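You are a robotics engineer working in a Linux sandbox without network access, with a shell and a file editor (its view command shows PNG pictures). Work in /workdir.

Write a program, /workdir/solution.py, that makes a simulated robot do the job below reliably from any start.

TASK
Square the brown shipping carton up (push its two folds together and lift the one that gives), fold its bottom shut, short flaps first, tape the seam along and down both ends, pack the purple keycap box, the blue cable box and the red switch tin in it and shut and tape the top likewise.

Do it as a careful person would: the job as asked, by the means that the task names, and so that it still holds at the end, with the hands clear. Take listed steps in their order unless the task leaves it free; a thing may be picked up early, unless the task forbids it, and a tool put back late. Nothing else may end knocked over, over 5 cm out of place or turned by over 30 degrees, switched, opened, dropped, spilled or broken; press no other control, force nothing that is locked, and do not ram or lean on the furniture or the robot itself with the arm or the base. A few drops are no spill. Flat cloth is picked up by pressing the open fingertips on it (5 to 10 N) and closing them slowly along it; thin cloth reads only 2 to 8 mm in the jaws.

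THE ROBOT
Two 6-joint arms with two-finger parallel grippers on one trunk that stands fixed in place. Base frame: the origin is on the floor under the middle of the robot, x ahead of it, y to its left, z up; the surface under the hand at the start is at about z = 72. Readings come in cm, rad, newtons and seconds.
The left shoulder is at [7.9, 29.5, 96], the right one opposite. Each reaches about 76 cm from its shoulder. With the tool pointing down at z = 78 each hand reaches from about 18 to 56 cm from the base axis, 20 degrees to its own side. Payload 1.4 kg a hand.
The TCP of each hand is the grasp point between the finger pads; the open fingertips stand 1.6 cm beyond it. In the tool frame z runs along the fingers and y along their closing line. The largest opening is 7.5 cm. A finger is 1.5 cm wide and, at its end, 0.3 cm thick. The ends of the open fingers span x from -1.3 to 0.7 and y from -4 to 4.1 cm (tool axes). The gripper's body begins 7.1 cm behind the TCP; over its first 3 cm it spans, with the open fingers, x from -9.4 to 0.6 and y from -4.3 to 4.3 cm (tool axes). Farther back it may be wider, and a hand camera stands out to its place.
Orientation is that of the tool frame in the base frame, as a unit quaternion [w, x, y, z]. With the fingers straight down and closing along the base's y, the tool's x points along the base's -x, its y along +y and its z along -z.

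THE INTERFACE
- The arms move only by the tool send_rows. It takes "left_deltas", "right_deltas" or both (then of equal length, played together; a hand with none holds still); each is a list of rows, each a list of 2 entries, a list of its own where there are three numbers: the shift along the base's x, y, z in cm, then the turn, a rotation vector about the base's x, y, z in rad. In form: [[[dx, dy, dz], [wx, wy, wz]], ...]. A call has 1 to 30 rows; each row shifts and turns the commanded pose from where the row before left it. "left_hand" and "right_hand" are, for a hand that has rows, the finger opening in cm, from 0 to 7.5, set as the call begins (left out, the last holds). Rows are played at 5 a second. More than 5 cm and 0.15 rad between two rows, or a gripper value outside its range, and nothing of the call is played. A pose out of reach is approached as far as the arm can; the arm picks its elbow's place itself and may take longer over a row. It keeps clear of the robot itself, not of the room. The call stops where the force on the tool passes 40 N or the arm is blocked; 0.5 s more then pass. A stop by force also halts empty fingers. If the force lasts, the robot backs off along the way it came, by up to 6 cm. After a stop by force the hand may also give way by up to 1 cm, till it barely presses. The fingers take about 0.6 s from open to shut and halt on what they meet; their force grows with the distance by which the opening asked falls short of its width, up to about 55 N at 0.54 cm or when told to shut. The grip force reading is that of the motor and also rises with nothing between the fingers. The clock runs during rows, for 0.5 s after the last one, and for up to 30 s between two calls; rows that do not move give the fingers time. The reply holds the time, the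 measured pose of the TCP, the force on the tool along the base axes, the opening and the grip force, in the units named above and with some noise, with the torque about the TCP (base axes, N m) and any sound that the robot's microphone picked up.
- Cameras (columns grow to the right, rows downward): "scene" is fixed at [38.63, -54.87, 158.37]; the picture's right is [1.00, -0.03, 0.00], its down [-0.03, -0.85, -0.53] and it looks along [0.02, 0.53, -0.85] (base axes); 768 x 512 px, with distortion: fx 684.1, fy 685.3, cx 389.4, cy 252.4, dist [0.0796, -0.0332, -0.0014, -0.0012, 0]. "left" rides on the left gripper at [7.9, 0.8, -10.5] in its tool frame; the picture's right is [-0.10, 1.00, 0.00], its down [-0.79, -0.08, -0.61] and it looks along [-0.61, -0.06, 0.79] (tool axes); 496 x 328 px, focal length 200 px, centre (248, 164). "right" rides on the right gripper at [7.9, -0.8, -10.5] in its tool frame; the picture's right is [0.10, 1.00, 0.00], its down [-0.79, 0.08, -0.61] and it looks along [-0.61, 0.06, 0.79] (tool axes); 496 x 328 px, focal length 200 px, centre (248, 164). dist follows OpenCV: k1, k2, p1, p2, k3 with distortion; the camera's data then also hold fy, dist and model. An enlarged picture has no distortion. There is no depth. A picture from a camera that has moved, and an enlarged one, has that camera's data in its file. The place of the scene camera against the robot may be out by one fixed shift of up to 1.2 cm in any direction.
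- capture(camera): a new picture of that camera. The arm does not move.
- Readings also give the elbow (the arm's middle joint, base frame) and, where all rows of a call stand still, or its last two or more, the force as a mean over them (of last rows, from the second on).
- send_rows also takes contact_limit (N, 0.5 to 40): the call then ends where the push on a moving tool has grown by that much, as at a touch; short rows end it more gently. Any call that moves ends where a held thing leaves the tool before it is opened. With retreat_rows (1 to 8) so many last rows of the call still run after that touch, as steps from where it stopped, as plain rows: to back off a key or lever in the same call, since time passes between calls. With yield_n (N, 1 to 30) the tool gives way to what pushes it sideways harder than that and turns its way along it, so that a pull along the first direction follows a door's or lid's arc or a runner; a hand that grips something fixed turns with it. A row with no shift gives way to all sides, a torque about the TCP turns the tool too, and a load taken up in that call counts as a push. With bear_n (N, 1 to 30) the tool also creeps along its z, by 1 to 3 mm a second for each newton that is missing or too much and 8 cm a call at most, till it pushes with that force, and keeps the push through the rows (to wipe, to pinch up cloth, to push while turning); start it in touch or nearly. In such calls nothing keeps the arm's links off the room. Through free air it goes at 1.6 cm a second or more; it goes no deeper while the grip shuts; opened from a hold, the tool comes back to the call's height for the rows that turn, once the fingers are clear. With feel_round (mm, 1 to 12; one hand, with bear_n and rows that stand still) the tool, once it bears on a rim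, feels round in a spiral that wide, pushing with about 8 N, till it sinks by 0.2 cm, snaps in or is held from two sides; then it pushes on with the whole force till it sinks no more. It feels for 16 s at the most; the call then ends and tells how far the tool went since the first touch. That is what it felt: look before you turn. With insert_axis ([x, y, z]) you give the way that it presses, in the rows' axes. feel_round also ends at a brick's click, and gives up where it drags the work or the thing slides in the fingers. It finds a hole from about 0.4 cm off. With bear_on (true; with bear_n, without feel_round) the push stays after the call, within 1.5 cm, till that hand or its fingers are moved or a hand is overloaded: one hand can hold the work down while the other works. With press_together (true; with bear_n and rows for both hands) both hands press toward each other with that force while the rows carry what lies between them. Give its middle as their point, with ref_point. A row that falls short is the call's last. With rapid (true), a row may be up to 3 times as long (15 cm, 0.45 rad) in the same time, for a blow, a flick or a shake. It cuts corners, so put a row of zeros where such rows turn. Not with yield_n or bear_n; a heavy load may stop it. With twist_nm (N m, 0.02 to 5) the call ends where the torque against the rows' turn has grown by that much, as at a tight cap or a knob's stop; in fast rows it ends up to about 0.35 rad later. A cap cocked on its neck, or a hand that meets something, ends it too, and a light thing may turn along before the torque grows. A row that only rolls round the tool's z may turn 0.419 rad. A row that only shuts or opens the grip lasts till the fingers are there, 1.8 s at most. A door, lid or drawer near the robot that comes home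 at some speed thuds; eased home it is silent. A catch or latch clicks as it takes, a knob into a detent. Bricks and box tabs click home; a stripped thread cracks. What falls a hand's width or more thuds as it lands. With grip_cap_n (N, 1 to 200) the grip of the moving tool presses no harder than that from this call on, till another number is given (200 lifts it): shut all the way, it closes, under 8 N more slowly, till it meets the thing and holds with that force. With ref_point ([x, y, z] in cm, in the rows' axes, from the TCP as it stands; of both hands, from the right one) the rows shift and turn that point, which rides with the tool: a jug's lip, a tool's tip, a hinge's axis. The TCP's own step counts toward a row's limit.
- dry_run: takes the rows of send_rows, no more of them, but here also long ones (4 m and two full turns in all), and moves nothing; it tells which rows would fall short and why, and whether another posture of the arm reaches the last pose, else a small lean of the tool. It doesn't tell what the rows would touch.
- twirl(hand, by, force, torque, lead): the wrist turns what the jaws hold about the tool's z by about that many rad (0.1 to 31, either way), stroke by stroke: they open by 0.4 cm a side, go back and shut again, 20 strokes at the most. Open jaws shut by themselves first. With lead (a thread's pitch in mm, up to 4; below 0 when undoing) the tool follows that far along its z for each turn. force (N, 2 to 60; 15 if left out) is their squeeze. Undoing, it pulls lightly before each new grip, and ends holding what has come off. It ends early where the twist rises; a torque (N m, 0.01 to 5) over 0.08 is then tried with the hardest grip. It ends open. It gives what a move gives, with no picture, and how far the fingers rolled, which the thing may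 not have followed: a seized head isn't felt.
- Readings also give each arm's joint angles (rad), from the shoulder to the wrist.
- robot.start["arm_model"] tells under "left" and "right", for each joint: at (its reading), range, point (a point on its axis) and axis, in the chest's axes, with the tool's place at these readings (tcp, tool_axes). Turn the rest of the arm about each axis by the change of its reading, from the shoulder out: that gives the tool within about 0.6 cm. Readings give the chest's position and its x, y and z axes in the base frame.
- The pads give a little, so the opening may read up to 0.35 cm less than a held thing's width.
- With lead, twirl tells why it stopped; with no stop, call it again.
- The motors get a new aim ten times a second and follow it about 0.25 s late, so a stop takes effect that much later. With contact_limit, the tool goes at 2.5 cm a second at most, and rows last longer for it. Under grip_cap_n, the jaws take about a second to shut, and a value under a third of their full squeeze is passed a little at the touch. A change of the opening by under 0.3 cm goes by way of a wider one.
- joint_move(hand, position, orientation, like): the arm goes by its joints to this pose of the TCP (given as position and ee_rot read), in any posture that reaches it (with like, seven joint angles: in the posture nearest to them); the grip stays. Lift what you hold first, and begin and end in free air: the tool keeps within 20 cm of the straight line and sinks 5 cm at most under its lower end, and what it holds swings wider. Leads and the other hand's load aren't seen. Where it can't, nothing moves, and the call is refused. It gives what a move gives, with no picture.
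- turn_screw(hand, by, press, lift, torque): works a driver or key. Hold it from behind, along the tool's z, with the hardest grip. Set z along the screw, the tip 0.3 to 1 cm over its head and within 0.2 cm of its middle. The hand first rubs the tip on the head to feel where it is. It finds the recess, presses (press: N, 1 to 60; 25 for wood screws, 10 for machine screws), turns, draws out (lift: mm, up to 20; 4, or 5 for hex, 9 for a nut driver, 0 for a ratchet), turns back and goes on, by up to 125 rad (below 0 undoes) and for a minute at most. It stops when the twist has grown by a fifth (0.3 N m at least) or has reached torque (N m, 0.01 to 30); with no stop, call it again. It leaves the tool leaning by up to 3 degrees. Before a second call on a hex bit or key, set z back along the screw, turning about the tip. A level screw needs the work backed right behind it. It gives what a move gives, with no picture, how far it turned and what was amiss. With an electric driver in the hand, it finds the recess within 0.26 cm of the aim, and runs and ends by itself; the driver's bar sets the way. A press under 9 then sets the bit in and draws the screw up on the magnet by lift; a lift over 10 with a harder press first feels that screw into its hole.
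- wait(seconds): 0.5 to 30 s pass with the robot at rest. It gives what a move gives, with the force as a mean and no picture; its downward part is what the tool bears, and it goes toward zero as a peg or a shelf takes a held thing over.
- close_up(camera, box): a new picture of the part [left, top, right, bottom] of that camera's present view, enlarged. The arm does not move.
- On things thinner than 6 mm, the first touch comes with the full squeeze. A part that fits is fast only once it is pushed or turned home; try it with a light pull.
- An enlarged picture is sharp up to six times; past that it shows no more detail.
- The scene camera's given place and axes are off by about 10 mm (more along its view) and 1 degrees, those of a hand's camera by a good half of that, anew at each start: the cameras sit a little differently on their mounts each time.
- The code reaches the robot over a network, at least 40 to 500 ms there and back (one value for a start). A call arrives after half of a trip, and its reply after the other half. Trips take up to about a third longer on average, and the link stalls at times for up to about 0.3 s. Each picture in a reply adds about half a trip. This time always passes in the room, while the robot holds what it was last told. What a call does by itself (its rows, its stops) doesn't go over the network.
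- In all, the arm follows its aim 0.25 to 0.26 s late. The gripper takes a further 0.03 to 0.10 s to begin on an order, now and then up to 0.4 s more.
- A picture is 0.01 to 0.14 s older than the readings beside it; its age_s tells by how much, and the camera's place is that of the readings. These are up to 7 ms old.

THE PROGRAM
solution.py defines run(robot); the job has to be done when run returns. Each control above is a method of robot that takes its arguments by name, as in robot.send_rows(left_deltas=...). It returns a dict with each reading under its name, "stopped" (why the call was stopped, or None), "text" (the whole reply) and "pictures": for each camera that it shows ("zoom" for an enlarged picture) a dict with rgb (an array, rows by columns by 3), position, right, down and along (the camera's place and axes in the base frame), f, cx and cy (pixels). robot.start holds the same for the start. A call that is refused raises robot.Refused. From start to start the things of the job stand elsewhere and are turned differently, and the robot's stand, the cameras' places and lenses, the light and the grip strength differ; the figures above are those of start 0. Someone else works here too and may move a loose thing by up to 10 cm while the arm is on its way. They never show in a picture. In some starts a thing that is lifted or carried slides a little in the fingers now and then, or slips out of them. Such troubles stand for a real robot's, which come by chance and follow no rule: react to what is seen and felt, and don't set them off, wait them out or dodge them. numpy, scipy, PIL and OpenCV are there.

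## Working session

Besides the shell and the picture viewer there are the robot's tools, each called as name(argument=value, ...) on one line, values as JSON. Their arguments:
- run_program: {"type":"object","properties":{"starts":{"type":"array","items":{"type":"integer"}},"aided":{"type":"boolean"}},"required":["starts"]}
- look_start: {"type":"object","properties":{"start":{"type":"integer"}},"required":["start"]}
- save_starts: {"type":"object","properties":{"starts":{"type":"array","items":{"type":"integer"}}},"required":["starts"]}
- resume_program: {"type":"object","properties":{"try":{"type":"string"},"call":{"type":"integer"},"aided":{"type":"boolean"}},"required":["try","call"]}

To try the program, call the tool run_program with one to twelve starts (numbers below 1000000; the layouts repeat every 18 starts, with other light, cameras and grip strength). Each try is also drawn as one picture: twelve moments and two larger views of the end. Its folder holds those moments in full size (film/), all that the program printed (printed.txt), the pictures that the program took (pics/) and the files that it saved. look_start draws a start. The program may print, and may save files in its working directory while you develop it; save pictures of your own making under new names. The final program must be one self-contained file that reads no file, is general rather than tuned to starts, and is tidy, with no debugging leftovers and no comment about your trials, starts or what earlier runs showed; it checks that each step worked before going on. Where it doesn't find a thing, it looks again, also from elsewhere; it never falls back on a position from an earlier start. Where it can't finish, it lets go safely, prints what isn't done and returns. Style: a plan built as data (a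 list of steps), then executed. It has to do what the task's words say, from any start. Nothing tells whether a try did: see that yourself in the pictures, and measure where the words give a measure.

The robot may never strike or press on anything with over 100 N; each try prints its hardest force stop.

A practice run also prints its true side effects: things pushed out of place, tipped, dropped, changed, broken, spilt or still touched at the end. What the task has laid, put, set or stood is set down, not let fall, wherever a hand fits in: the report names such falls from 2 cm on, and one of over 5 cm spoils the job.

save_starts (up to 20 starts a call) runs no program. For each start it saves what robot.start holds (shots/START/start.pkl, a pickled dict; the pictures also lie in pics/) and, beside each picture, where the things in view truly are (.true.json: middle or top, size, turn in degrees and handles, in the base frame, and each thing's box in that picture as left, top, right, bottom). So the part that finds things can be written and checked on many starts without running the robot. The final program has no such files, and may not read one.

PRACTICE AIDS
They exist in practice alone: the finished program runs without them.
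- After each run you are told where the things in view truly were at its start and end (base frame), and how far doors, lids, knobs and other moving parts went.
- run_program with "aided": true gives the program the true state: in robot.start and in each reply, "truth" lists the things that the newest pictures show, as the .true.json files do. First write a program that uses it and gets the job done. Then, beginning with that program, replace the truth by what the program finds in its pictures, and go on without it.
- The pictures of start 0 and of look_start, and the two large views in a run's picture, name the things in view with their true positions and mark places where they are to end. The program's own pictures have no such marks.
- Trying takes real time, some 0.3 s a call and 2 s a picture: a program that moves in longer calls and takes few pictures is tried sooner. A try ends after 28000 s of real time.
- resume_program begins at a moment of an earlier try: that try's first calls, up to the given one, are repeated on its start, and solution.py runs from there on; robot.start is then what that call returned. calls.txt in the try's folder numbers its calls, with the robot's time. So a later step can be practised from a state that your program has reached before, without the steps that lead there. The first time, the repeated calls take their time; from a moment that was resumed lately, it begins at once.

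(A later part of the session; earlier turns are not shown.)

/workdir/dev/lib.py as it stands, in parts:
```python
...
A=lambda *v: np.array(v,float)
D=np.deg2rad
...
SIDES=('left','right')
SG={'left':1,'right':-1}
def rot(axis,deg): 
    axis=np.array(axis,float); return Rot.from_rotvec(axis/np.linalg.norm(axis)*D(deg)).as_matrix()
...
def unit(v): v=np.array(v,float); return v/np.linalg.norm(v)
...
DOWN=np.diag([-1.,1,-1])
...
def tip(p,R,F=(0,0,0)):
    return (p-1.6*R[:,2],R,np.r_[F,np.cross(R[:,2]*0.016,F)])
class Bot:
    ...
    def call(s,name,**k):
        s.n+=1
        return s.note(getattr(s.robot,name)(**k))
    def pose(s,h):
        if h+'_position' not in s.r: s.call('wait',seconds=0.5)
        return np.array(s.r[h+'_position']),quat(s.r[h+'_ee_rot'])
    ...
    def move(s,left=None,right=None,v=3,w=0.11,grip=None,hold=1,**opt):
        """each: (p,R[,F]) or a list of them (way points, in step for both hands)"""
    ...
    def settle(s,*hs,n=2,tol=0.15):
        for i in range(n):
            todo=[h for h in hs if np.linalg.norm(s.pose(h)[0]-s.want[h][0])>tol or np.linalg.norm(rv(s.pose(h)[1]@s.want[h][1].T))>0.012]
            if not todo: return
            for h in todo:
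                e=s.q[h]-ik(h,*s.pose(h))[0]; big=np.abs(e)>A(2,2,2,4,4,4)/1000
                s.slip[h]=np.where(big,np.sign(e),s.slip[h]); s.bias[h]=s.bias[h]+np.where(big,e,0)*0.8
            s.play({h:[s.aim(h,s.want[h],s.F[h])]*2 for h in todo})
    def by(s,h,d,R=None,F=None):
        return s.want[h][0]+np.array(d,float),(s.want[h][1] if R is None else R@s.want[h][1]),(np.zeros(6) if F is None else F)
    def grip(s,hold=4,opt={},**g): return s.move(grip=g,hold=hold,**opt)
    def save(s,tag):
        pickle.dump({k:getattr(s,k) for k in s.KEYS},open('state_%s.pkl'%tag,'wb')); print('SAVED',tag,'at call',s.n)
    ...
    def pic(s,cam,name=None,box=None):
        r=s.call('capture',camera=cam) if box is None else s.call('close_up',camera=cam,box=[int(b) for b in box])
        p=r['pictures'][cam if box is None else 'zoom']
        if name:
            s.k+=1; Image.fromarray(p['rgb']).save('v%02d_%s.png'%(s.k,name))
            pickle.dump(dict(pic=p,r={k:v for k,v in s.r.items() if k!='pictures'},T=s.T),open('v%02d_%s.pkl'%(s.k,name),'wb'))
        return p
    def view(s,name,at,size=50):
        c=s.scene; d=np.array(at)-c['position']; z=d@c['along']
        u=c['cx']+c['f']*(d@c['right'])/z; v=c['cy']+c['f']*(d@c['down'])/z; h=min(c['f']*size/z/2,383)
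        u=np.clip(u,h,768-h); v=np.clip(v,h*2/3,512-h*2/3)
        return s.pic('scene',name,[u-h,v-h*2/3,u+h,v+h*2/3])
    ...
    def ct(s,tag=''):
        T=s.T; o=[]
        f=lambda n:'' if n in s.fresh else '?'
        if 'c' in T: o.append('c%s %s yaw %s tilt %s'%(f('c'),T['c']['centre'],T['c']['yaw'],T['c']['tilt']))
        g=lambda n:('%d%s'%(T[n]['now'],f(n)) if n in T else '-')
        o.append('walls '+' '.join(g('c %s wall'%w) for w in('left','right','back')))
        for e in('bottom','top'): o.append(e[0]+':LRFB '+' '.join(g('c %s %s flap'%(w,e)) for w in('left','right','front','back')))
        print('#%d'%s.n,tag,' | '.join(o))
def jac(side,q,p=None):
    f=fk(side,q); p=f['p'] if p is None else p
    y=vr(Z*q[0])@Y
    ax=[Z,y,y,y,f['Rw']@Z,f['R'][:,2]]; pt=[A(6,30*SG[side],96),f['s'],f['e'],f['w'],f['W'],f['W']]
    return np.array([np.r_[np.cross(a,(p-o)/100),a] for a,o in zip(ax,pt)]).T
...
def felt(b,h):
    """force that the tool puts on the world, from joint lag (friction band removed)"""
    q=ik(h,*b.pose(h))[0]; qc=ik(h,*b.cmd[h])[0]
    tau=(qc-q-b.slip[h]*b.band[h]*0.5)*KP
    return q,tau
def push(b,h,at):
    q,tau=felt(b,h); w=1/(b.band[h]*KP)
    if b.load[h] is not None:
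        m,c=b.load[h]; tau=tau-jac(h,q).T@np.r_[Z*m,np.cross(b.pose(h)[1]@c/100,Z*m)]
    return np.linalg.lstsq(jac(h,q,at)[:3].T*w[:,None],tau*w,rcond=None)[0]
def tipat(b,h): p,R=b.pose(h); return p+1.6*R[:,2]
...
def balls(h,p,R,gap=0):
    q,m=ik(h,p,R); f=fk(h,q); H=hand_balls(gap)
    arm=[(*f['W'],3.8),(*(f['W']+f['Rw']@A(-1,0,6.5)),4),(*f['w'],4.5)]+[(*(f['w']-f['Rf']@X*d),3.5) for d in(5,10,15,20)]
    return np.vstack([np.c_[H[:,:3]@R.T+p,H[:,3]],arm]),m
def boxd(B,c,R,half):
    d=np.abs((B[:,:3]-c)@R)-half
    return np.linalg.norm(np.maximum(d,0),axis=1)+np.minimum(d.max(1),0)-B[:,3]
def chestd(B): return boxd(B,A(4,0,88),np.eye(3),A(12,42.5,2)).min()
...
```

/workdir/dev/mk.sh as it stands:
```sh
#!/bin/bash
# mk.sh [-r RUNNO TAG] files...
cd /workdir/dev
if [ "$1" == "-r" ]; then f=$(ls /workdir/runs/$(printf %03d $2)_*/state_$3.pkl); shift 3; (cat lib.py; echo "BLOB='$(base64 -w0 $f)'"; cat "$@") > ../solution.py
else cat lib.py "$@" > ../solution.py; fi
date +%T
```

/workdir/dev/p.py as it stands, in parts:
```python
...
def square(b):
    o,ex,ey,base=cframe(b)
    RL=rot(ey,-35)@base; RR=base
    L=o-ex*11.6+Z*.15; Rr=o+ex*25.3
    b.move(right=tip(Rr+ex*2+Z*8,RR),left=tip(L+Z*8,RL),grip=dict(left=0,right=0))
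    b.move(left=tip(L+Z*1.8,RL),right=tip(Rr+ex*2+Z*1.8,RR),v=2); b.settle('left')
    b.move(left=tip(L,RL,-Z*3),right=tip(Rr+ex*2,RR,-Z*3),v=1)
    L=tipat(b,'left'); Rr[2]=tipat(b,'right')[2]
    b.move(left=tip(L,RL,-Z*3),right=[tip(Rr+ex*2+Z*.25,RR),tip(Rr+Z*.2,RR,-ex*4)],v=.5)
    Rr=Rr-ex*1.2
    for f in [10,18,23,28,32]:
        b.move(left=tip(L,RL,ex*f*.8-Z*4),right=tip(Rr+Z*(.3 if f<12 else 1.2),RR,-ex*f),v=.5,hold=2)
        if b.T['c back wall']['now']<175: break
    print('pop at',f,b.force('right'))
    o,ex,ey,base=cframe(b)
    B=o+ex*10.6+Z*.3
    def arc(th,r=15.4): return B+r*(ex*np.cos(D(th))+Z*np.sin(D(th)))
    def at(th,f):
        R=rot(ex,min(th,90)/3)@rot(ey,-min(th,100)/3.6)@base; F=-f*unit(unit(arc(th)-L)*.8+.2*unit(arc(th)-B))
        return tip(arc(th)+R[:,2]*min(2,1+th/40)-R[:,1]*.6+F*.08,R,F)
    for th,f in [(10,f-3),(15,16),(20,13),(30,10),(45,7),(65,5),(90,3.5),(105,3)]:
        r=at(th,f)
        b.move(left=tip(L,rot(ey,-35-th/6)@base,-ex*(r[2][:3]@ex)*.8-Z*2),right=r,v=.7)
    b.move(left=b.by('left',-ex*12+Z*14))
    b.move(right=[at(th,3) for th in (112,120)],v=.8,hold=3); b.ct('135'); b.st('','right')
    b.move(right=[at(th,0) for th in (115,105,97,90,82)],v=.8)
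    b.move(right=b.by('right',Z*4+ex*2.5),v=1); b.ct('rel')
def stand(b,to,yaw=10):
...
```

resume_program(try="runs/019_start2", call=13, aided=true)

```text
start 2: the program ran to its end; ended at 98 s after 34 calls; force stops 0; side effects: none; picture: runs/023_start2/film.png
truly, at the start (base frame, cm): brown shipping carton middle [45.0, -8.3, 73.1], turned -93.0 degrees; purple keycap box middle [39.6, 21.6, 74.4], turned -46.0 degrees; brown shipping carton inside top [40.8, -8.1, 80.7], turned -93.0 degrees; blue cable box middle [66.3, 14.8, 74.7], turned -93.0 degrees; red switch tin middle [58.4, 8.2, 75.0], turned -68.0 degrees; folded purple t-shirt middle [39.5, 59.9, 75.1], turned -89.0 degrees; folded purple t-shirt middle [39.2, 60.2, 73.0], turned -91.0 degrees; brown shipping carton front bottom flap middle [36.4, -7.8, 73.1], turned to 0.0 degrees (shut 90.0, open 0.0); brown shipping carton left bottom flap middle [36.9, -4.9, 73.7], turned to 0.0 degrees (shut 90.0, open 0.0); brown shipping carton back bottom flap middle [35.6, -22.8, 74.0], turned to 0.0 degrees (shut 90.0, open 0.0); brown shipping carton left wall middle [45.1, -5.2, 73.7], turned to 2.0 degrees (shut 90.0, open 0.0); brown shipping carton back wall middle [44.3, -23.2, 74.0], turned to 178.0 degrees (shut 90.0, open 0.0); packing board middle [47.6, -15.9, 72.4], turned -93.0 degrees; brown shipping carton left top flap middle [53.4, -5.6, 73.7], turned to 0.0 degrees (shut 90.0, open 0.0); brown shipping carton front top flap middle [53.6, -8.7, 73.1], turned to 0.0 degrees (shut 90.0, open 0.0); brown shipping carton back top flap middle [52.9, -23.6, 74.0], turned to 0.0 degrees (shut 90.0, open 0.0)
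truly, at the end (base frame, cm): brown shipping carton middle [39.5, -15.2, 85.3], turned -80.0 degrees; purple keycap box middle [39.6, 21.6, 74.4], turned -46.0 degrees; brown shipping carton inside top [47.0, -13.9, 89.5], turned -80.0 degrees; blue cable box middle [66.3, 14.8, 74.7], turned -93.0 degrees; red switch tin middle [58.4, 8.4, 75.0], turned -68.0 degrees; brown shipping carton back bottom flap middle [54.2, -19.2, 93.9], turned to 1.5 degrees (shut 90.0, open 0.0); brown shipping carton left bottom flap middle [45.2, -6.7, 93.5], turned to 0.0 degrees (shut 90.0, open 0.0); brown shipping carton front bottom flap middle [39.5, -15.2, 93.9], turned to 0.1 degrees (shut 90.0, open 0.0); brown shipping carton right bottom flap middle [48.6, -27.7, 93.5], turned to -0.0 degrees (shut 90.0, open 0.0); brown shipping carton back wall middle [54.3, -19.2, 85.3], turned to 115.7 degrees (shut 90.0, open 0.0); brown shipping carton left wall middle [45.2, -6.7, 85.3], turned to 64.3 degrees (shut 90.0, open 0.0); brown shipping carton right wall middle [48.6, -27.7, 85.3], turned to 64.3 degrees (shut 90.0, open 0.0); brown shipping carton back top flap middle [54.3, -19.2, 76.7], turned to -0.1 degrees (shut 90.0, open 0.0); brown shipping carton left top flap middle [45.1, -6.7, 77.1], turned to 0.6 degrees (shut 90.0, open 0.0); brown shipping carton front top flap middle [39.6, -15.1, 76.7], turned to 1.8 degrees (shut 90.0, open 0.0); brown shipping carton right top flap middle [48.6, -27.7, 77.1], turned to -0.0 degrees (shut 90.0, open 0.0)
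truly, parts that move: brown shipping carton front bottom flap turns from 90 (shut) to 0 (open) degrees: 0 at the start, 0 to 0.1 on the way, 0.1 at the end; brown shipping carton left bottom flap turns from 90 (shut) to 0 (open) degrees: 0 at the start, 0 to 0 on the way, 0 at the end; brown shipping carton back bottom flap turns from 90 (shut) to 0 (open) degrees: 0 at the start, -2.1 to 4.7 on the way, 1.5 at the end; brown shipping carton left wall turns from 90 (shut) to 0 (open) degrees: 2 at the start, 2 to 122.1 on the way, 64.3 at the end; brown shipping carton back wall turns from 90 (shut) to 0 (open) degrees: 178 at the start, 57.9 to 178 on the way, 115.7 at the end; brown shipping carton left top flap turns from 90 (shut) to 0 (open) degrees: 0 at the start, 0 to 4 on the way, 0.6 at the end; brown shipping carton front top flap turns from 90 (shut) to 0 (open) degrees: 0 at the start, 0 to 4.3 on the way, 1.8 at the end; brown shipping carton back top flap turns from 90 (shut) to 0 (open) degrees: 0 at the start, -0.1 to 0 on the way, -0.1 at the end
pop at 23 [ -1.6 -21.9  -1.1]
#34 135 c [45.6, -6.4, 73.1] yaw -92.0 tilt 0 | walls 122 2? 57 | b:LRFB 0 0 0 0 | t:LRFB 4 0 0 0
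#34  R [44.84 -9.28 86.28] err [-0.1   0.73  0.01] [ 1. -0.  0.] F [-4.6 -5.4  2.2] gap 0.0 41.8
#36 rel c [45.6, -6.4, 73.1] yaw -92.0 tilt 0 | walls 64 2? 115 | b:LRFB 0 0 0 0 | t:LRFB 1 0 0 0
SAVED a at call 37
#39  c [45.6, -6.4, 73.1] yaw -92.0 tilt 0 | walls 64 2? 115 | b:LRFB 0 0 0 0 | t:LRFB 1 0 0 0
#40  c [49.6, -6.3, 81.5] yaw -94.0 tilt 44 | walls 63 2? 116 | b:LRFB 0 0 0 0 | t:LRFB 1 0 1 0
#41  c [50.7, -7.8, 80.9] yaw -93.0 tilt 42 | walls 68 2? 111 | b:LRFB 0 0 0 0 | t:LRFB 0 0 4 0
#41 grip R [52.59 -6.61 99.15] err [0.18 0.07 0.55] [ 1. -1. -0.] F [4.4 2.4 1.3] gap 0.26 55.6
#42 air c [35.7, -16.0, 84.5] yaw -81.0 tilt 70 | walls 66 2? 113 | b:LRFB 0 0 0 -2 | t:LRFB 0 0 1 0
#43 down c [35.9, -15.8, 84.7] yaw -80.0 tilt 74 | walls 64 2? 115 | b:LRFB 0 0 0 4 | t:LRFB 0 0 4 0
#44 open c [36.4, -15.7, 84.9] yaw -80.0 tilt 75 | walls 64 2? 115 | b:LRFB 0 0 0 1 | t:LRFB 0 0 2 0
#45 stood c [39.4, -15.2, 85.3] yaw -80.0 tilt 90 | walls 64 2? 115 | b:LRFB 0 0 0 1 | t:LRFB 0 0 2 0
#46  c [39.5, -15.2, 85.3] yaw -80.0 tilt 90 | walls 64 2? 115 | b:LRFB 0 0 0 1 | t:LRFB 0 0 1 0
SAVED b at call 47
```

```bash
cd /workdir/dev && sed -i 's/for th in (112,120)\]/for th in (112,120,127,133)]/; s/for th in (115,105/for th in (125,115,105/' p.py && cat >> p.py <<'E'
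def sframe(b):
    """standing carton: centre of the upper rim, u (away from the robot), v (left)"""
    c=b.T['c']; Rn=rot(Z,(c['yaw']+180)%180-90); o=A(*b.T['c inside']['top']); o[2]=c['centre'][2]+4.8
    return o,Rn[:,0],Rn[:,1],Rn
def shorts(b,angles):
    o,u,v,Rn=sframe(b)
    def at(h,a,off=.6,r=5.3):
        sg=SG[h]; d=Z*np.cos(D(a))-v*sg*np.sin(D(a)); n=v*sg*np.cos(D(a))+Z*np.sin(D(a))
        R=Rn@rot(Y,-25)@rot(X,-sg*np.interp(a,[0,90],[25,25]))@DOWN
        return tip(o+v*sg*10.6-Z*.4+d*r+n*off,R)
    go=lambda aa,*k,**kw:b.move(**{h:[at(h,a,*k) for a in aa] for h in SIDES},**kw)
    go([0],4,11,grip=dict(left=0,right=0)); go([0],2.5)
    a0=0
    for a in angles:
        go(np.linspace(a0,a,7),.3,v=1,hold=2); b.ct('%d'%a); print([push(b,h,tipat(b,h)) for h in SIDES])
        a0=max(0,a-70); go(np.linspace(a,a0,6),v=1.2,hold=2); b.ct(' rel')
    go([0],4,11)
E
cat > e12.py <<'E'
def run(robot):
    b=Bot(robot); b.pic('scene')
    square(b)
    b.save('a')
    stand(b,(45,-14))
    b.pic('scene','st'); b.save('b')
    shorts(b,[45,90,115,135])
    b.view('sh',sframe(b)[0],60); b.save('c')
E
./mk.sh -r 19 a p.py e12.py
```

```text
01:15:24
```

resume_program(try="runs/019_start2", call=13, aided=true)

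```text
start 2: the program ran to its end; ended at 137 s after 45 calls; force stops 0; side effects: none; picture: runs/024_start2/film.png
truly, at the start (base frame, cm): brown shipping carton middle [45.0, -8.3, 73.1], turned -93.0 degrees; purple keycap box middle [39.6, 21.6, 74.4], turned -46.0 degrees; brown shipping carton inside top [40.8, -8.1, 80.7], turned -93.0 degrees; blue cable box middle [66.3, 14.8, 74.7], turned -93.0 degrees; red switch tin middle [58.4, 8.2, 75.0], turned -68.0 degrees; folded purple t-shirt middle [39.5, 59.9, 75.1], turned -89.0 degrees; folded purple t-shirt middle [39.2, 60.2, 73.0], turned -91.0 degrees; brown shipping carton front bottom flap middle [36.4, -7.8, 73.1], turned to 0.0 degrees (shut 90.0, open 0.0); brown shipping carton left bottom flap middle [36.9, -4.9, 73.7], turned to 0.0 degrees (shut 90.0, open 0.0); brown shipping carton back bottom flap middle [35.6, -22.8, 74.0], turned to 0.0 degrees (shut 90.0, open 0.0); brown shipping carton left wall middle [45.1, -5.2, 73.7], turned to 2.0 degrees (shut 90.0, open 0.0); brown shipping carton back wall middle [44.3, -23.2, 74.0], turned to 178.0 degrees (shut 90.0, open 0.0); packing board middle [47.6, -15.9, 72.4], turned -93.0 degrees; brown shipping carton left top flap middle [53.4, -5.6, 73.7], turned to 0.0 degrees (shut 90.0, open 0.0); brown shipping carton front top flap middle [53.6, -8.7, 73.1], turned to 0.0 degrees (shut 90.0, open 0.0); brown shipping carton back top flap middle [52.9, -23.6, 74.0], turned to 0.0 degrees (shut 90.0, open 0.0)
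truly, at the end (base frame, cm): brown shipping carton middle [47.7, -18.9, 85.3], turned -29.0 degrees; purple keycap box middle [39.6, 21.6, 74.4], turned -46.0 degrees; blue cable box middle [66.3, 14.8, 74.7], turned -93.0 degrees; red switch tin middle [58.9, 9.2, 75.0], turned -65.0 degrees; brown shipping carton left bottom flap middle [45.0, -9.8, 93.5], turned to 1.5 degrees (shut 90.0, open 0.0); brown shipping carton front bottom flap middle [47.7, -18.9, 93.9], turned to 1.5 degrees (shut 90.0, open 0.0); brown shipping carton left wall middle [44.9, -9.7, 85.3], turned to 59.7 degrees (shut 90.0, open 0.0); brown shipping carton right bottom flap middle [63.4, -20.2, 93.5], turned to 1.2 degrees (shut 90.0, open 0.0); brown shipping carton back bottom flap middle [60.8, -10.9, 93.9], turned to -1.2 degrees (shut 90.0, open 0.0); brown shipping carton right wall middle [63.5, -20.2, 85.3], turned to 59.7 degrees (shut 90.0, open 0.0); brown shipping carton left top flap middle [45.0, -9.8, 77.1], turned to 1.2 degrees (shut 90.0, open 0.0); brown shipping carton back wall middle [60.8, -11.0, 85.3], turned to 120.3 degrees (shut 90.0, open 0.0); brown shipping carton front top flap middle [47.6, -19.0, 76.7], turned to -1.3 degrees (shut 90.0, open 0.0); red tape gun middle [46.6, -48.5, 75.8], turned 52.0 degrees; brown shipping carton right top flap middle [63.5, -20.3, 77.0], turned to -0.6 degrees (shut 90.0, open 0.0); packing board middle [47.6, -15.9, 72.4], turned -93.0 degrees
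truly, parts that move: brown shipping carton front bottom flap turns from 90 (shut) to 0 (open) degrees: 0 at the start, -2 to 4.9 on the way, 1.5 at the end; brown shipping carton left bottom flap turns from 90 (shut) to 0 (open) degrees: 0 at the start, -1 to 5.7 on the way, 1.5 at the end; brown shipping carton back bottom flap turns from 90 (shut) to 0 (open) degrees: 0 at the start, -2.7 to 4.1 on the way, -1.2 at the end; brown shipping carton left wall turns from 90 (shut) to 0 (open) degrees: 2 at the start, 2 to 135 on the way, 59.7 at the end; brown shipping carton back wall turns from 90 (shut) to 0 (open) degrees: 178 at the start, 45 to 178 on the way, 120.3 at the end; brown shipping carton left top flap turns from 90 (shut) to 0 (open) degrees: 0 at the start, 0 to 3.8 on the way, 1.2 at the end; brown shipping carton front top flap turns from 90 (shut) to 0 (open) degrees: 0 at the start, -1.4 to 4.5 on the way, -1.3 at the end; brown shipping carton back top flap turns from 90 (shut) to 0 (open) degrees: 0 at the start, -1.1 to 7.2 on the way, 4.2 at the end
pop at 23 [ -2.7 -22.   -0.9]
#34 135 c [45.6, -6.3, 73.2] yaw -92.0 tilt 1 | walls 135 2? 45 | b:LRFB 0 0 1 0 | t:LRFB 3 0 0 -1
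#34  R [44.85 -6.87 84.13] err [-0.24  0.35 -0.06] [1. 1. 0.] F [-4.4 -6.9  2.1] gap 0.0 41.8
#36 rel c [45.6, -6.3, 73.1] yaw -92.0 tilt 0 | walls 80 2? 99 | b:LRFB 0 0 1 0 | t:LRFB 1 0 0 -1
SAVED a at call 36
#38  c [45.6, -6.3, 73.1] yaw -92.0 tilt 0 | walls 80 2? 99 | b:LRFB 0 0 1 4 | t:LRFB 1 0 0 -1
#39  c [49.8, -6.3, 80.9] yaw -96.0 tilt 40 | walls 75 2? 104 | b:LRFB 0 0 1 0 | t:LRFB 1 0 1 -1
#40  c [49.9, -7.0, 81.0] yaw -93.0 tilt 43 | walls 77 2? 102 | b:LRFB 0 0 1 0 | t:LRFB 1 0 4 -1
#40 grip R [52.7  -6.23 99.52] err [0.29 0.25 0.92] [ 1. -1. -0.] F [2.8 3.2 3.2] gap 0.26 56.5
#41 air c [33.7, -16.1, 84.9] yaw -81.0 tilt 69 | walls 75 2? 104 | b:LRFB 0 0 1 -2 | t:LRFB 1 0 1 -1
#42 down c [33.8, -16.3, 84.7] yaw -81.0 tilt 73 | walls 77 2? 102 | b:LRFB 0 0 1 3 | t:LRFB 1 0 3 -1
#43 open c [34.4, -16.2, 84.8] yaw -81.0 tilt 75 | walls 77 2? 102 | b:LRFB 0 0 1 1 | t:LRFB 1 0 2 -1
#44 stood c [37.6, -15.7, 85.3] yaw -81.0 tilt 90 | walls 77 2? 102 | b:LRFB 0 0 1 1 | t:LRFB 1 0 2 0
#45  c [37.6, -15.7, 85.3] yaw -81.0 tilt 90 | walls 77 2? 102 | b:LRFB 0 0 1 1 | t:LRFB 1 0 1 0
SAVED b at call 46
#49 45 c [39.9, -14.0, 85.3] yaw -67.0 tilt 90 | walls 64 64 115 | b:LRFB 5 9 0 -2 | t:LRFB 1 0 0 0
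[array([ 0.58, -4.44, -1.97]), array([ 0.1 ,  4.5 , -3.73])]
#50  rel c [39.8, -13.9, 85.3] yaw -61.0 tilt 90 | walls 60 60 119 | b:LRFB 1 1 0 -1 | t:LRFB 1 0 0 0
#51 90 c [40.5, -13.6, 85.3] yaw -45.0 tilt 90 | walls 32 32 147 | b:LRFB 4 3 -2 -1 | t:LRFB 1 0 -1 0
[array([ 2.38, -3.86, -5.59]), array([ 0.48,  2.64, -2.58])]
#52  rel c [42.5, -20.7, 85.5] yaw -34.0 tilt 91 | walls 58 58 121 | b:LRFB 1 1 0 -1 | t:LRFB 1 0 0 0
#53 115 c [43.9, -17.7, 85.6] yaw -30.0 tilt 92 | walls 48 48 131 | b:LRFB -1 1 4 -1 | t:LRFB 1 -2 0 7
[array([ 0.85, -2.05, -2.44]), array([ 1.05,  1.12, -3.45])]
#54  rel c [44.9, -20.9, 85.9] yaw -30.0 tilt 93 | walls 59 59 120 | b:LRFB 0 1 1 -1 | t:LRFB 1 -1 0 1
#55 135 c [47.1, -18.8, 85.5] yaw -28.0 tilt 91 | walls 58 58 121 | b:LRFB 0 1 1 -1 | t:LRFB 1 0 -1 5
[array([ 0.88, -1.23, -1.17]), array([-0.06, -0.27, -0.24])]
#56  rel c [47.7, -18.9, 85.3] yaw -29.0 tilt 90 | walls 59 59 120 | b:LRFB 1 1 1 -1 | t:LRFB 1 0 -1 4
SAVED c at call 58
```

```bash
cd /workdir/dev && cat > e13.py <<'E'
def wrench(b,h,at):
    q,tau=felt(b,h); return np.linalg.solve(jac(h,q,at).T,tau)
def run(robot):
    b=Bot(robot); b.pic('scene'); h='right'
    t=b.T['c left bottom flap']; H=A(*t['pivot']); u=unit(t['axis']); u=u*np.sign(u[0]); v=np.cross(Z,u); Rn=np.column_stack([u,v,Z])
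    now=lambda:'%.0f w%.0f t%d'%(b.T['c left bottom flap']['now'],b.T['c left wall']['now'],b.T['c']['tilt'])
    def at(a,r=2.5): Ra=rot(u,a); return tip(H+Ra@(Z*r)-u*4,Ra@Rn@rot(Y,-10)@DOWN)
    b.move(left=(A(36,20,98),DOWN),right=at(0,10),grip=dict(right=4)); b.settle(h)
    b.move(right=at(0),v=1.5); b.grip(right=0); print(now(),wrench(b,h,H))
    for a in (10,20,30,40,50):
        b.move(right=at(a),w=.05,hold=2); W=wrench(b,h,H); print(a,now(),W[:3],'M %.2f'%(W[3:]@u))
    b.grip(right=7.5); print('open',now())
    b.move(right=at(50,9)); print('out',now())
    def pt(a,off=.4,r=5.8):
        Ra=rot(u,a); return tip(H+Ra@(Z*r+v*off)-u*3,Rn@rot(Y,-15)@DOWN)
    b.move(right=[pt(20,0,11),pt(0,2,10),pt(0,2)],grip=dict(right=0))
    a0=10
    for a in (45,65,90,110,130):
        b.move(right=[pt(x) for x in np.linspace(a0,a,6)],v=1,hold=2); F=push(b,h,tipat(b,h)); s='%d %s %s'%(a,now(),F)
        a0=max(0,a-70); b.move(right=[pt(x) for x in np.linspace(a,a0,6)],v=1.2,hold=2); print(s,'rel',now())
    b.call('wait',seconds=20); print('20s',now())
    b.view('sh',H,60); b.save('a')
E
./mk.sh -r 24 b e13.py
```

```text
01:20:10
```

resume_program(try="runs/024_start2", call=46, aided=true)

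```text
start 2: the program ran to its end; ended at 186 s after 27 calls; force stops 0; side effects: none; picture: runs/025_start2/film.png
truly, at the start (base frame, cm): brown shipping carton middle [45.0, -8.3, 73.1], turned -93.0 degrees; purple keycap box middle [39.6, 21.6, 74.4], turned -46.0 degrees; brown shipping carton inside top [40.8, -8.1, 80.7], turned -93.0 degrees; blue cable box middle [66.3, 14.8, 74.7], turned -93.0 degrees; red switch tin middle [58.4, 8.2, 75.0], turned -68.0 degrees; folded purple t-shirt middle [39.5, 59.9, 75.1], turned -89.0 degrees; folded purple t-shirt middle [39.2, 60.2, 73.0], turned -91.0 degrees; brown shipping carton front bottom flap middle [36.4, -7.8, 73.1], turned to 0.0 degrees (shut 90.0, open 0.0); brown shipping carton left bottom flap middle [36.9, -4.9, 73.7], turned to 0.0 degrees (shut 90.0, open 0.0); brown shipping carton back bottom flap middle [35.6, -22.8, 74.0], turned to 0.0 degrees (shut 90.0, open 0.0); brown shipping carton left wall middle [45.1, -5.2, 73.7], turned to 2.0 degrees (shut 90.0, open 0.0); brown shipping carton back wall middle [44.3, -23.2, 74.0], turned to 178.0 degrees (shut 90.0, open 0.0); packing board middle [47.6, -15.9, 72.4], turned -93.0 degrees; brown shipping carton left top flap middle [53.4, -5.6, 73.7], turned to 0.0 degrees (shut 90.0, open 0.0); brown shipping carton front top flap middle [53.6, -8.7, 73.1], turned to 0.0 degrees (shut 90.0, open 0.0); brown shipping carton back top flap middle [52.9, -23.6, 74.0], turned to 0.0 degrees (shut 90.0, open 0.0)
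truly, at the end (base frame, cm): brown shipping carton middle [35.1, -22.9, 85.3], turned -72.0 degrees; purple keycap box middle [39.6, 21.6, 74.4], turned -46.0 degrees; blue cable box middle [66.3, 14.7, 74.7], turned -93.0 degrees; red switch tin middle [58.9, 9.2, 75.0], turned -65.0 degrees; brown shipping carton left bottom flap middle [39.6, -13.1, 93.3], turned to 21.1 degrees (shut 90.0, open 0.0); brown shipping carton left wall middle [39.4, -11.7, 85.3], turned to 79.4 degrees (shut 90.0, open 0.0); brown shipping carton front bottom flap middle [35.0, -23.0, 93.9], turned to -1.5 degrees (shut 90.0, open 0.0); brown shipping carton back bottom flap middle [50.3, -20.8, 93.9], turned to -0.1 degrees (shut 90.0, open 0.0); brown shipping carton back wall middle [50.3, -20.8, 85.3], turned to 100.6 degrees (shut 90.0, open 0.0); brown shipping carton left top flap middle [39.4, -11.8, 77.1], turned to 1.2 degrees (shut 90.0, open 0.0); brown shipping carton front top flap middle [35.2, -22.9, 76.7], turned to 0.7 degrees (shut 90.0, open 0.0); brown shipping carton right bottom flap middle [46.0, -32.0, 93.5], turned to -0.0 degrees (shut 90.0, open 0.0); brown shipping carton back top flap middle [50.3, -20.8, 76.7], turned to 1.3 degrees (shut 90.0, open 0.0); packing board middle [47.6, -15.9, 72.4], turned -93.0 degrees; brown shipping carton right wall middle [46.1, -32.0, 85.3], turned to 79.4 degrees (shut 90.0, open 0.0); brown shipping carton right top flap middle [46.0, -32.0, 77.1], turned to -0.0 degrees (shut 90.0, open 0.0)
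truly, parts that move: brown shipping carton front bottom flap turns from 90 (shut) to 0 (open) degrees: 0 at the start, -8.3 to 1.5 on the way, -1.5 at the end; brown shipping carton left bottom flap turns from 90 (shut) to 0 (open) degrees: 0 at the start, -1.2 to 46.4 on the way, 21.1 at the end; brown shipping carton back bottom flap turns from 90 (shut) to 0 (open) degrees: 0 at the start, -2.7 to 4.1 on the way, -0.1 at the end; brown shipping carton left wall turns from 90 (shut) to 0 (open) degrees: 2 at the start, 2 to 135 on the way, 79.4 at the end; brown shipping carton back wall turns from 90 (shut) to 0 (open) degrees: 178 at the start, 45 to 178 on the way, 100.6 at the end; brown shipping carton left top flap turns from 90 (shut) to 0 (open) degrees: 0 at the start, 0 to 3.8 on the way, 1.2 at the end; brown shipping carton front top flap turns from 90 (shut) to 0 (open) degrees: 0 at the start, 0 to 4.5 on the way, 0.7 at the end; brown shipping carton back top flap turns from 90 (shut) to 0 (open) degrees: 0 at the start, -1.1 to 6.2 on the way, 1.3 at the end
  !IK right [ 42.16  -7.06 101.45] [ 0.62  0.73  0.67  1.56 -0.19  0.25] -0.02
  !IK right [ 39.43  -5.3  101.28] [ 0.61  0.65  0.8   1.55 -0.11  0.68] -0.01
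  !IK right [ 39.43  -5.3  101.28] [ 0.61  0.65  0.8   1.55 -0.11  0.68] -0.01
-1 w76 t90 [ 4.08  2.58  4.49 -0.8   1.46 -0.13]
10 7 w76 t90 [-6.59 -6.23 -2.81] M 2.15
20 16 w76 t90 [-6.47 -5.54 -3.62] M 2.21
30 26 w76 t90 [-0.69 -2.32 -1.39] M 1.01
40 36 w77 t90 [-5.58 -2.69 -3.46] M 1.75
50 46 w79 t88 [-0.58 -1.24 -3.34] M 1.34
open 21 w79 t87
out 21 w79 t88
45 24 w79 t90 [ 0.11 -0.55 -0.11] rel 21 w79 t90
65 27 w80 t90 [ 0.49 -1.58 -1.32] rel 21 w81 t90
90 30 w82 t90 [ 0.61 -1.65 -3.13] rel 21 w81 t90
110 22 w80 t90 [ 0.63 -1.55 -4.59] rel 22 w80 t90
130 22 w80 t90 [  1.06   0.57 -10.11] rel 21 w79 t90
20s 21 w79 t90
SAVED a at call 73
```

```bash
cd /workdir/dev
python3 - <<'E'
s=open('p.py').read()
s=s[:s.index('def sframe')]+'''def sframe(b,end='bottom'):
    """standing carton: centre of the upper rim, u (away from the robot), v (left)"""
    c=b.T['c']; Rn=rot(Z,(c['yaw']+180)%180-90); o=(A(*b.T['c left %s flap'%end]['pivot'])+A(*b.T['c right %s flap'%end]['pivot']))/2; o[2]=c['centre'][2]+4.8
    return o,Rn[:,0],Rn[:,1],Rn
def flap(b,n,end='bottom'):
    """hinge middle, axis (positive folds in), inward direction, half length"""
    t=b.T['c %s %s flap'%(n,end)]; H=A(*t['pivot']); ax=unit([*t['axis'][:2],0]); 
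    if np.cross(ax,Z)@(sframe(b,end)[0]-H)<0: ax=-ax
    return H,ax,np.cross(ax,Z),7.15 if n in('left','right') else 10.2
def panels(b,skip=(),end='bottom'):
    out=[]
    for n in('left','right','front','back'):
        H,ax,inw,hl=flap(b,n,end); F=np.column_stack([ax,-inw,Z])
        out.append((H-Z*8.6,F,A(hl,.2,8.6)))
        if n not in skip: F=rot(ax,b.T['c %s %s flap'%(n,end)]['now'])@F; out.append((H+F[:,2]*3.8,F,A(hl,.2,3.8)))
    return out
def room(h,path,boxes,gap=0):
    m=9
    for x in path:
        B,k=balls(h,x[0],x[1],gap); m=min(m,k*10,chestd(B)-1,*[boxd(B,*y).min() for y in boxes])
    return m
PARK={'left':(A(33,24,98),DOWN),'right':(A(33,-42,98),DOWN)}
def short(b,n,upto=115,end='bottom'):
    H,ax,inw,hl=flap(b,n,end); u=ax*np.sign(ax[0]); Rn=np.column_stack([u,np.cross(Z,u),Z]); bx=panels(b,[n],end)
    def at(a,lean,pit,du,r=5,g=0):
        Rl=rot(ax,lean); return tip(H+rot(ax,a)@(Z*r-inw*(.35 if g else .17))+u*du+Rl@inw*g/2,Rl@Rn@rot(Y,pit)@DOWN)
    def paths(*k):
        return [at(0,0,*k,r=9),at(0,0,*k)],[at(a,a,*k) for a in(12,25,38,50)],[at(a,np.interp(a,[50,90],[50,20]),*k,g=3.5) for a in np.linspace(50,upto,7)]
    res=sorted([(round(room(h,sum(paths(pit,du),[]),bx,3.5),2),h,pit,du) for h in SIDES for pit in(0,-10,-20,-30) for du in(-4,-2,0,2,4)],reverse=True); print(res[:4])
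    _,h,*k=res[0]; P=paths(*k)
    b.move(**{h:[(P[0][0][0]+Z*1,P[0][0][1]),P[0][0]]},grip={h:3.5}); b.move(**{h:P[0][1]},v=1.5); b.grip(**{h:0})
    b.move(**{h:P[1]},w=.08); b.ct('50')
    b.move(**{h:P[2][0]},v=.9,grip={h:3.5}); b.ct('open')
    b.move(**{h:P[2]},v=.7,w=.08,hold=3); b.ct('end'); print(push(b,h,tipat(b,h)))
    b.move(**{h:[at(90,20,*k,g=3.5),at(70,20,*k,r=6,g=3.5)]},v=.7); b.ct('rel')
    b.move(**{h:[(b.want[h][0]+Z*7,rot(Y,-10)@b.want[h][1]),PARK[h]]}); b.pic('scene'); b.ct('away')
'''
open('p.py','w').write(s)
E
cat > e13.py <<'E'
def run(robot):
    b=Bot(robot); b.move(**PARK); b.pic('scene')
    short(b,'left'); b.save('a'); short(b,'right',125)
    b.view('sh',sframe(b)[0],60); b.save('b')
E
./mk.sh -r 24 b p.py e13.py
```

```text
01:25:21
```

resume_program(try="runs/024_start2", call=46, aided=true)

```text
start 2: the program ran to its end; ended at 154 s after 22 calls; force stops 0; side effects: none; picture: runs/026_start2/film.png
truly, at the start (base frame, cm): brown shipping carton middle [45.0, -8.3, 73.1], turned -93.0 degrees; purple keycap box middle [39.6, 21.6, 74.4], turned -46.0 degrees; brown shipping carton inside top [40.8, -8.1, 80.7], turned -93.0 degrees; blue cable box middle [66.3, 14.8, 74.7], turned -93.0 degrees; red switch tin middle [58.4, 8.2, 75.0], turned -68.0 degrees; folded purple t-shirt middle [39.5, 59.9, 75.1], turned -89.0 degrees; folded purple t-shirt middle [39.2, 60.2, 73.0], turned -91.0 degrees; brown shipping carton front bottom flap middle [36.4, -7.8, 73.1], turned to 0.0 degrees (shut 90.0, open 0.0); brown shipping carton left bottom flap middle [36.9, -4.9, 73.7], turned to 0.0 degrees (shut 90.0, open 0.0); brown shipping carton back bottom flap middle [35.6, -22.8, 74.0], turned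 to 0.0 degrees (shut 90.0, open 0.0); brown shipping carton left wall middle [45.1, -5.2, 73.7], turned to 2.0 degrees (shut 90.0, open 0.0); brown shipping carton back wall middle [44.3, -23.2, 74.0], turned to 178.0 degrees (shut 90.0, open 0.0); packing board middle [47.6, -15.9, 72.4], turned -93.0 degrees; brown shipping carton left top flap middle [53.4, -5.6, 73.7], turned to 0.0 degrees (shut 90.0, open 0.0); brown shipping carton front top flap middle [53.6, -8.7, 73.1], turned to 0.0 degrees (shut 90.0, open 0.0); brown shipping carton back top flap middle [52.9, -23.6, 74.0], turned to 0.0 degrees (shut 90.0, open 0.0)
truly, at the end (base frame, cm): brown shipping carton middle [41.0, -16.7, 85.3], turned -99.0 degrees; purple keycap box middle [39.6, 21.6, 74.4], turned -46.0 degrees; blue cable box middle [66.3, 14.8, 74.7], turned -93.0 degrees; red switch tin middle [58.9, 9.2, 75.0], turned -65.0 degrees; brown shipping carton right bottom flap middle [47.0, -28.4, 93.3], turned to 21.0 degrees (shut 90.0, open 0.0); brown shipping carton right wall middle [46.6, -29.7, 85.3], turned to 80.2 degrees (shut 90.0, open 0.0); brown shipping carton front bottom flap middle [40.9, -16.7, 93.9], turned to -1.5 degrees (shut 90.0, open 0.0); red tape gun middle [46.6, -48.5, 75.8], turned 52.0 degrees; brown shipping carton right top flap middle [46.6, -29.7, 77.1], turned to -0.0 degrees (shut 90.0, open 0.0); brown shipping carton back bottom flap middle [55.7, -21.6, 93.9], turned to -1.5 degrees (shut 90.0, open 0.0); brown shipping carton back wall middle [55.6, -21.6, 85.3], turned to 99.8 degrees (shut 90.0, open 0.0); brown shipping carton front top flap middle [41.0, -16.7, 76.7], turned to -0.5 degrees (shut 90.0, open 0.0); brown shipping carton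 left bottom flap middle [49.6, -9.9, 93.3], turned to 20.3 degrees (shut 90.0, open 0.0); brown shipping carton back top flap middle [55.5, -21.6, 76.7], turned to 1.3 degrees (shut 90.0, open 0.0); packing board middle [47.6, -15.9, 72.4], turned -93.0 degrees; brown shipping carton left wall middle [50.0, -8.6, 85.3], turned to 80.2 degrees (shut 90.0, open 0.0)
truly, parts that move: brown shipping carton front bottom flap turns from 90 (shut) to 0 (open) degrees: 0 at the start, -8.1 to 1.2 on the way, -1.5 at the end; brown shipping carton left bottom flap turns from 90 (shut) to 0 (open) degrees: 0 at the start, -0.9 to 46.1 on the way, 20.3 at the end; brown shipping carton back bottom flap turns from 90 (shut) to 0 (open) degrees: 0 at the start, -9.2 to 1.5 on the way, -1.5 at the end; brown shipping carton left wall turns from 90 (shut) to 0 (open) degrees: 2 at the start, 2 to 81.6 on the way, 80.2 at the end; brown shipping carton back wall turns from 90 (shut) to 0 (open) degrees: 178 at the start, 98.4 to 178 on the way, 99.8 at the end; brown shipping carton left top flap turns from 90 (shut) to 0 (open) degrees: 0 at the start, 0 to 1.3 on the way, 1.3 at the end; brown shipping carton front top flap turns from 90 (shut) to 0 (open) degrees: 0 at the start, -0.5 to 2 on the way, -0.5 at the end; brown shipping carton back top flap turns from 90 (shut) to 0 (open) degrees: 0 at the start, -0.8 to 2.6 on the way, 1.3 at the end
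[(np.float64(0.41), 'right', -20, 2), (np.float64(0.38), 'right', -30, 2), (np.float64(0.22), 'right', -20, 0), (np.float64(-0.22), 'right', -20, 4)]
#53 50 c [38.0, -16.3, 85.5] yaw -86.0 tilt 89 | walls 79 79 100 | b:LRFB 46 0 -8 1 | t:LRFB 1 0? 2 0
#54 open c [37.4, -17.5, 85.3] yaw -84.0 tilt 90 | walls 80 80 99 | b:LRFB 29 0 -2 1 | t:LRFB 1 0? 1 0
#55 end c [37.6, -17.8, 85.3] yaw -84.0 tilt 90 | walls 81 81 98 | b:LRFB 26 0 -1 1 | t:LRFB 1 0? 0 0
[ 0.85 -2.4  -5.51]
#56 rel c [36.8, -19.9, 85.3] yaw -82.0 tilt 90 | walls 75 75 104 | b:LRFB 21 0 -2 1 | t:LRFB 1 0? 1 0
#58 away c [39.5, -20.4, 85.3] yaw -98.0 tilt 90 | walls 77 77 102 | b:LRFB 20 -1 -2 1 | t:LRFB 1? 0 1 0
SAVED a at call 58
[(np.float64(0.25), 'right', -30, -2), (np.float64(-0.24), 'right', -20, -4), (np.float64(-0.42), 'right', -20, -2), (np.float64(-0.54), 'right', -30, 0)]
#62 50 c [40.0, -20.2, 85.4] yaw -98.0 tilt 90 | walls 78 78 101 | b:LRFB 20 46 -1 -9 | t:LRFB 1 0 0 2
#63 open c [40.3, -19.6, 85.3] yaw -99.0 tilt 90 | walls 80 80 100 | b:LRFB 20 30 -1 -3 | t:LRFB 1 0 0 1
#64 end c [40.4, -19.6, 85.3] yaw -99.0 tilt 90 | walls 81 81 98 | b:LRFB 20 30 -1 -2 | t:LRFB 1? 0 0 2
[  5.21   0.08 -13.63]
#65 rel c [41.0, -16.8, 85.3] yaw -99.0 tilt 90 | walls 80 80 99 | b:LRFB 20 21 -1 -1 | t:LRFB 1? 0 0 1
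#67 away c [41.0, -16.7, 85.3] yaw -99.0 tilt 90 | walls 80? 80 99 | b:LRFB 20 21 -1 -1 | t:LRFB 1? 0 0 1
SAVED b at call 68
```

```bash
cd /workdir/dev && python3 - <<'E'
s=open('p.py').read()
s=s[:s.index('def short(')]+'''def shorts(b,upto=118,end='bottom',P=4.5):
    o,u,v,Rn=sframe(b,end); u=flap(b,'left',end)[1]; u=u*np.sign(u[0]); v=np.cross(Z,u); Rn=np.column_stack([u,v,Z])
    def at(h,a,off=.3,r=6,f=0):
        sg=SG[h]; d=Z*np.cos(D(a))-v*sg*np.sin(D(a)); n=v*sg*np.cos(D(a))+Z*np.sin(D(a))
        R=Rn@rot(Y,-5)@rot(X,-sg*np.interp(a,[0,60],[32,42]))@rot(Z,-90*sg)@DOWN
        return tip(o+v*sg*10.6-Z*.4+d*r+n*(off+.4),R,-n*f)
    go=lambda aa,off=.3,r=6,f=0,**kw:b.move(**{h:[at(h,a,off,r,f*min(1,.4+a/30)) for a in aa] for h in SIDES},**kw)
    go([0],3,11,grip=dict(left=7.5,right=7.5)); go([0],2.5)
    for aa in ([0,10],[20,30],[45,60],[75,90],[105,upto]):
        go(aa,f=P,v=.8,hold=2); b.ct('%d'%aa[-1]); print('   ',[push(b,h,tipat(b,h)) for h in SIDES],[b.pose(h)[0]-b.want[h][0] for h in SIDES])
    go([100,80,60],v=1.2); b.ct(' rel')
    b.move(**{h:b.by(h,Z*4+v*SG[h]*12) for h in SIDES})
'''
open('p.py','w').write(s)
E
cat > e13.py <<'E'
def run(robot):
    b=Bot(robot); b.move(**PARK); b.pic('scene')
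    shorts(b)
    b.view('sh',sframe(b)[0],60); b.save('b')
E
./mk.sh -r 24 b p.py e13.py
```

```text
01:27:59
```

resume_program(try="runs/024_start2", call=46, aided=true)

```text
start 2: the program ran to its end; ended at 129 s after 13 calls; force stops 0; side effects: order carton front bottom is still touched; order carton right bottom is still touched; picture: runs/027_start2/film.png
truly, at the start (base frame, cm): brown shipping carton middle [45.0, -8.3, 73.1], turned -93.0 degrees; purple keycap box middle [39.6, 21.6, 74.4], turned -46.0 degrees; brown shipping carton inside top [40.8, -8.1, 80.7], turned -93.0 degrees; blue cable box middle [66.3, 14.8, 74.7], turned -93.0 degrees; red switch tin middle [58.4, 8.2, 75.0], turned -68.0 degrees; folded purple t-shirt middle [39.5, 59.9, 75.1], turned -89.0 degrees; folded purple t-shirt middle [39.2, 60.2, 73.0], turned -91.0 degrees; brown shipping carton front bottom flap middle [36.4, -7.8, 73.1], turned to 0.0 degrees (shut 90.0, open 0.0); brown shipping carton left bottom flap middle [36.9, -4.9, 73.7], turned to 0.0 degrees (shut 90.0, open 0.0); brown shipping carton back bottom flap middle [35.6, -22.8, 74.0], turned to 0.0 degrees (shut 90.0, open 0.0); brown shipping carton left wall middle [45.1, -5.2, 73.7], turned to 2.0 degrees (shut 90.0, open 0.0); brown shipping carton back wall middle [44.3, -23.2, 74.0], turned to 178.0 degrees (shut 90.0, open 0.0); packing board middle [47.6, -15.9, 72.4], turned -93.0 degrees; brown shipping carton left top flap middle [53.4, -5.6, 73.7], turned to 0.0 degrees (shut 90.0, open 0.0); brown shipping carton front top flap middle [53.6, -8.7, 73.1], turned to 0.0 degrees (shut 90.0, open 0.0); brown shipping carton back top flap middle [52.9,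 -23.6, 74.0], turned to 0.0 degrees (shut 90.0, open 0.0)
truly, at the end (base frame, cm): brown shipping carton middle [41.2, -31.0, 90.3], turned -51.0 degrees; purple keycap box middle [39.6, 21.6, 74.4], turned -46.0 degrees; blue cable box middle [66.3, 14.8, 74.7], turned -93.0 degrees; red switch tin middle [58.9, 9.2, 75.0], turned -65.0 degrees; brown shipping carton front bottom flap middle [41.8, -28.2, 98.5], turned to -8.7 degrees (shut 90.0, open 0.0); brown shipping carton right bottom flap middle [55.7, -33.8, 98.5], turned to -0.2 degrees (shut 90.0, open 0.0); brown shipping carton right wall middle [54.8, -36.7, 90.9], turned to 74.2 degrees (shut 90.0, open 0.0); brown shipping carton front top flap middle [40.2, -34.2, 82.4], turned to -0.9 degrees (shut 90.0, open 0.0); brown shipping carton back bottom flap middle [56.3, -23.0, 94.7], turned to 0.2 degrees (shut 90.0, open 0.0); brown shipping carton left bottom flap middle [42.8, -17.5, 93.8], turned to 1.3 degrees (shut 90.0, open 0.0); brown shipping carton back wall middle [55.3, -26.1, 86.7], turned to 105.8 degrees (shut 90.0, open 0.0); brown shipping carton right top flap middle [53.8, -39.7, 83.2], turned to 0.0 degrees (shut 90.0, open 0.0); brown shipping carton left wall middle [41.8, -20.4, 86.1], turned to 74.2 degrees (shut 90.0, open 0.0); brown shipping carton back top flap middle [54.3, -29.2, 78.7], turned to -0.1 degrees (shut 90.0, open 0.0); brown shipping carton left top flap middle [40.9, -23.5, 78.5], turned to 1.2 degrees (shut 90.0, open 0.0); red tape gun middle [46.6, -48.5, 75.8], turned 52.0 degrees
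truly, parts that move: brown shipping carton front bottom flap turns from 90 (shut) to 0 (open) degrees: 0 at the start, -11.7 to 1.2 on the way, -8.7 at the end; brown shipping carton left bottom flap turns from 90 (shut) to 0 (open) degrees: 0 at the start, 0 to 12.2 on the way, 1.3 at the end; brown shipping carton back bottom flap turns from 90 (shut) to 0 (open) degrees: 0 at the start, -3.4 to 1.5 on the way, 0.2 at the end; brown shipping carton left wall turns from 90 (shut) to 0 (open) degrees: 2 at the start, 2 to 77.4 on the way, 74.2 at the end; brown shipping carton back wall turns from 90 (shut) to 0 (open) degrees: 178 at the start, 102.6 to 178 on the way, 105.8 at the end; brown shipping carton left top flap turns from 90 (shut) to 0 (open) degrees: 0 at the start, 0 to 1.3 on the way, 1.2 at the end; brown shipping carton front top flap turns from 90 (shut) to 0 (open) degrees: 0 at the start, -4.7 to 1.7 on the way, -0.9 at the end; brown shipping carton back top flap turns from 90 (shut) to 0 (open) degrees: 0 at the start, -0.8 to 0.4 on the way, -0.1 at the end
#52 10 c [38.2, -15.4, 85.3] yaw -78.0 tilt 90 | walls 72 72 107 | b:LRFB 6 4 0 1 | t:LRFB 1 0 1 0
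    [array([-0.32, -2.61, -0.26]), array([-0.19,  3.12,  0.45])] [array([-0.16, -0.6 ,  0.23]), array([0.06, 0.28, 0.15])]
#53 30 c [40.6, -15.7, 85.3] yaw -51.0 tilt 90 | walls 43 43 136 | b:LRFB 4 5 -1 -2 | t:LRFB 1 0 0 0
    [array([-0.33, -1.41, -0.39]), array([ 0.36,  2.8 , -1.09])] [array([-0.85, -0.93, -0.98]), array([-0.49,  0.73,  0.14])]
#54 60 c [41.3, -15.9, 85.3] yaw -46.0 tilt 90 | walls 36 36 143 | b:LRFB 6 3 -3 -1 | t:LRFB 1 0 -1 0?
    [array([ 0.29, -2.2 , -1.15]), array([ 0.18,  3.3 , -4.98])] [array([-1.1 ,  0.67, -1.69]), array([-0.03,  0.04,  0.32])]
#55 90 c [41.7, -15.5, 85.3] yaw -41.0 tilt 90 | walls 30 30 150 | b:LRFB 8 4 -6 -2 | t:LRFB 1 0 -4 0?
    [array([ 2.05, -4.66, -8.93]), array([  1.1 ,   3.3 , -11.96])] [array([-0.65,  1.52, -0.5 ]), array([ 0.86, -0.14,  1.66])]
#56 118 c [41.8, -15.6, 85.3] yaw -38.0 tilt 90 | walls 26 26 153 | b:LRFB 12 5 -10 -3 | t:LRFB 1 0 -4 0?
    [array([ 1.85, -2.26, -9.54]), array([  0.69,   0.63, -11.15])] [array([ 0.1 ,  1.32, -0.11]), array([ 1.39, -0.08,  2.46])]
#57  rel c [38.9, -18.0, 88.2] yaw -35.0 tilt 99 | walls 38 38 141 | b:LRFB 4 2 -11 -1 | t:LRFB 1 0 0 0
  !IK right [ 43.88 -34.92  98.49] [-0.34  0.48  1.27  1.55  0.72 -1.93] -0.01
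SAVED b at call 59
```

```bash
cd /workdir/dev && sed -i 's/for aa in (\[0,10\],\[20,30\]/for aa in ([10,20],[30,40]/; s/\[45,60\]/[50,60]/; s/f\*min(1,.4+a\/30)/f*np.interp(a,[10,20,40],[0,.4,1])/; s/def shorts(b,upto=118,end=.bottom.,P=4.5)/def shorts(b,upto=118,end="bottom",P=5.5)/' p.py && ./mk.sh -r 26 b p.py e13.py
```

```text
01:29:35
```

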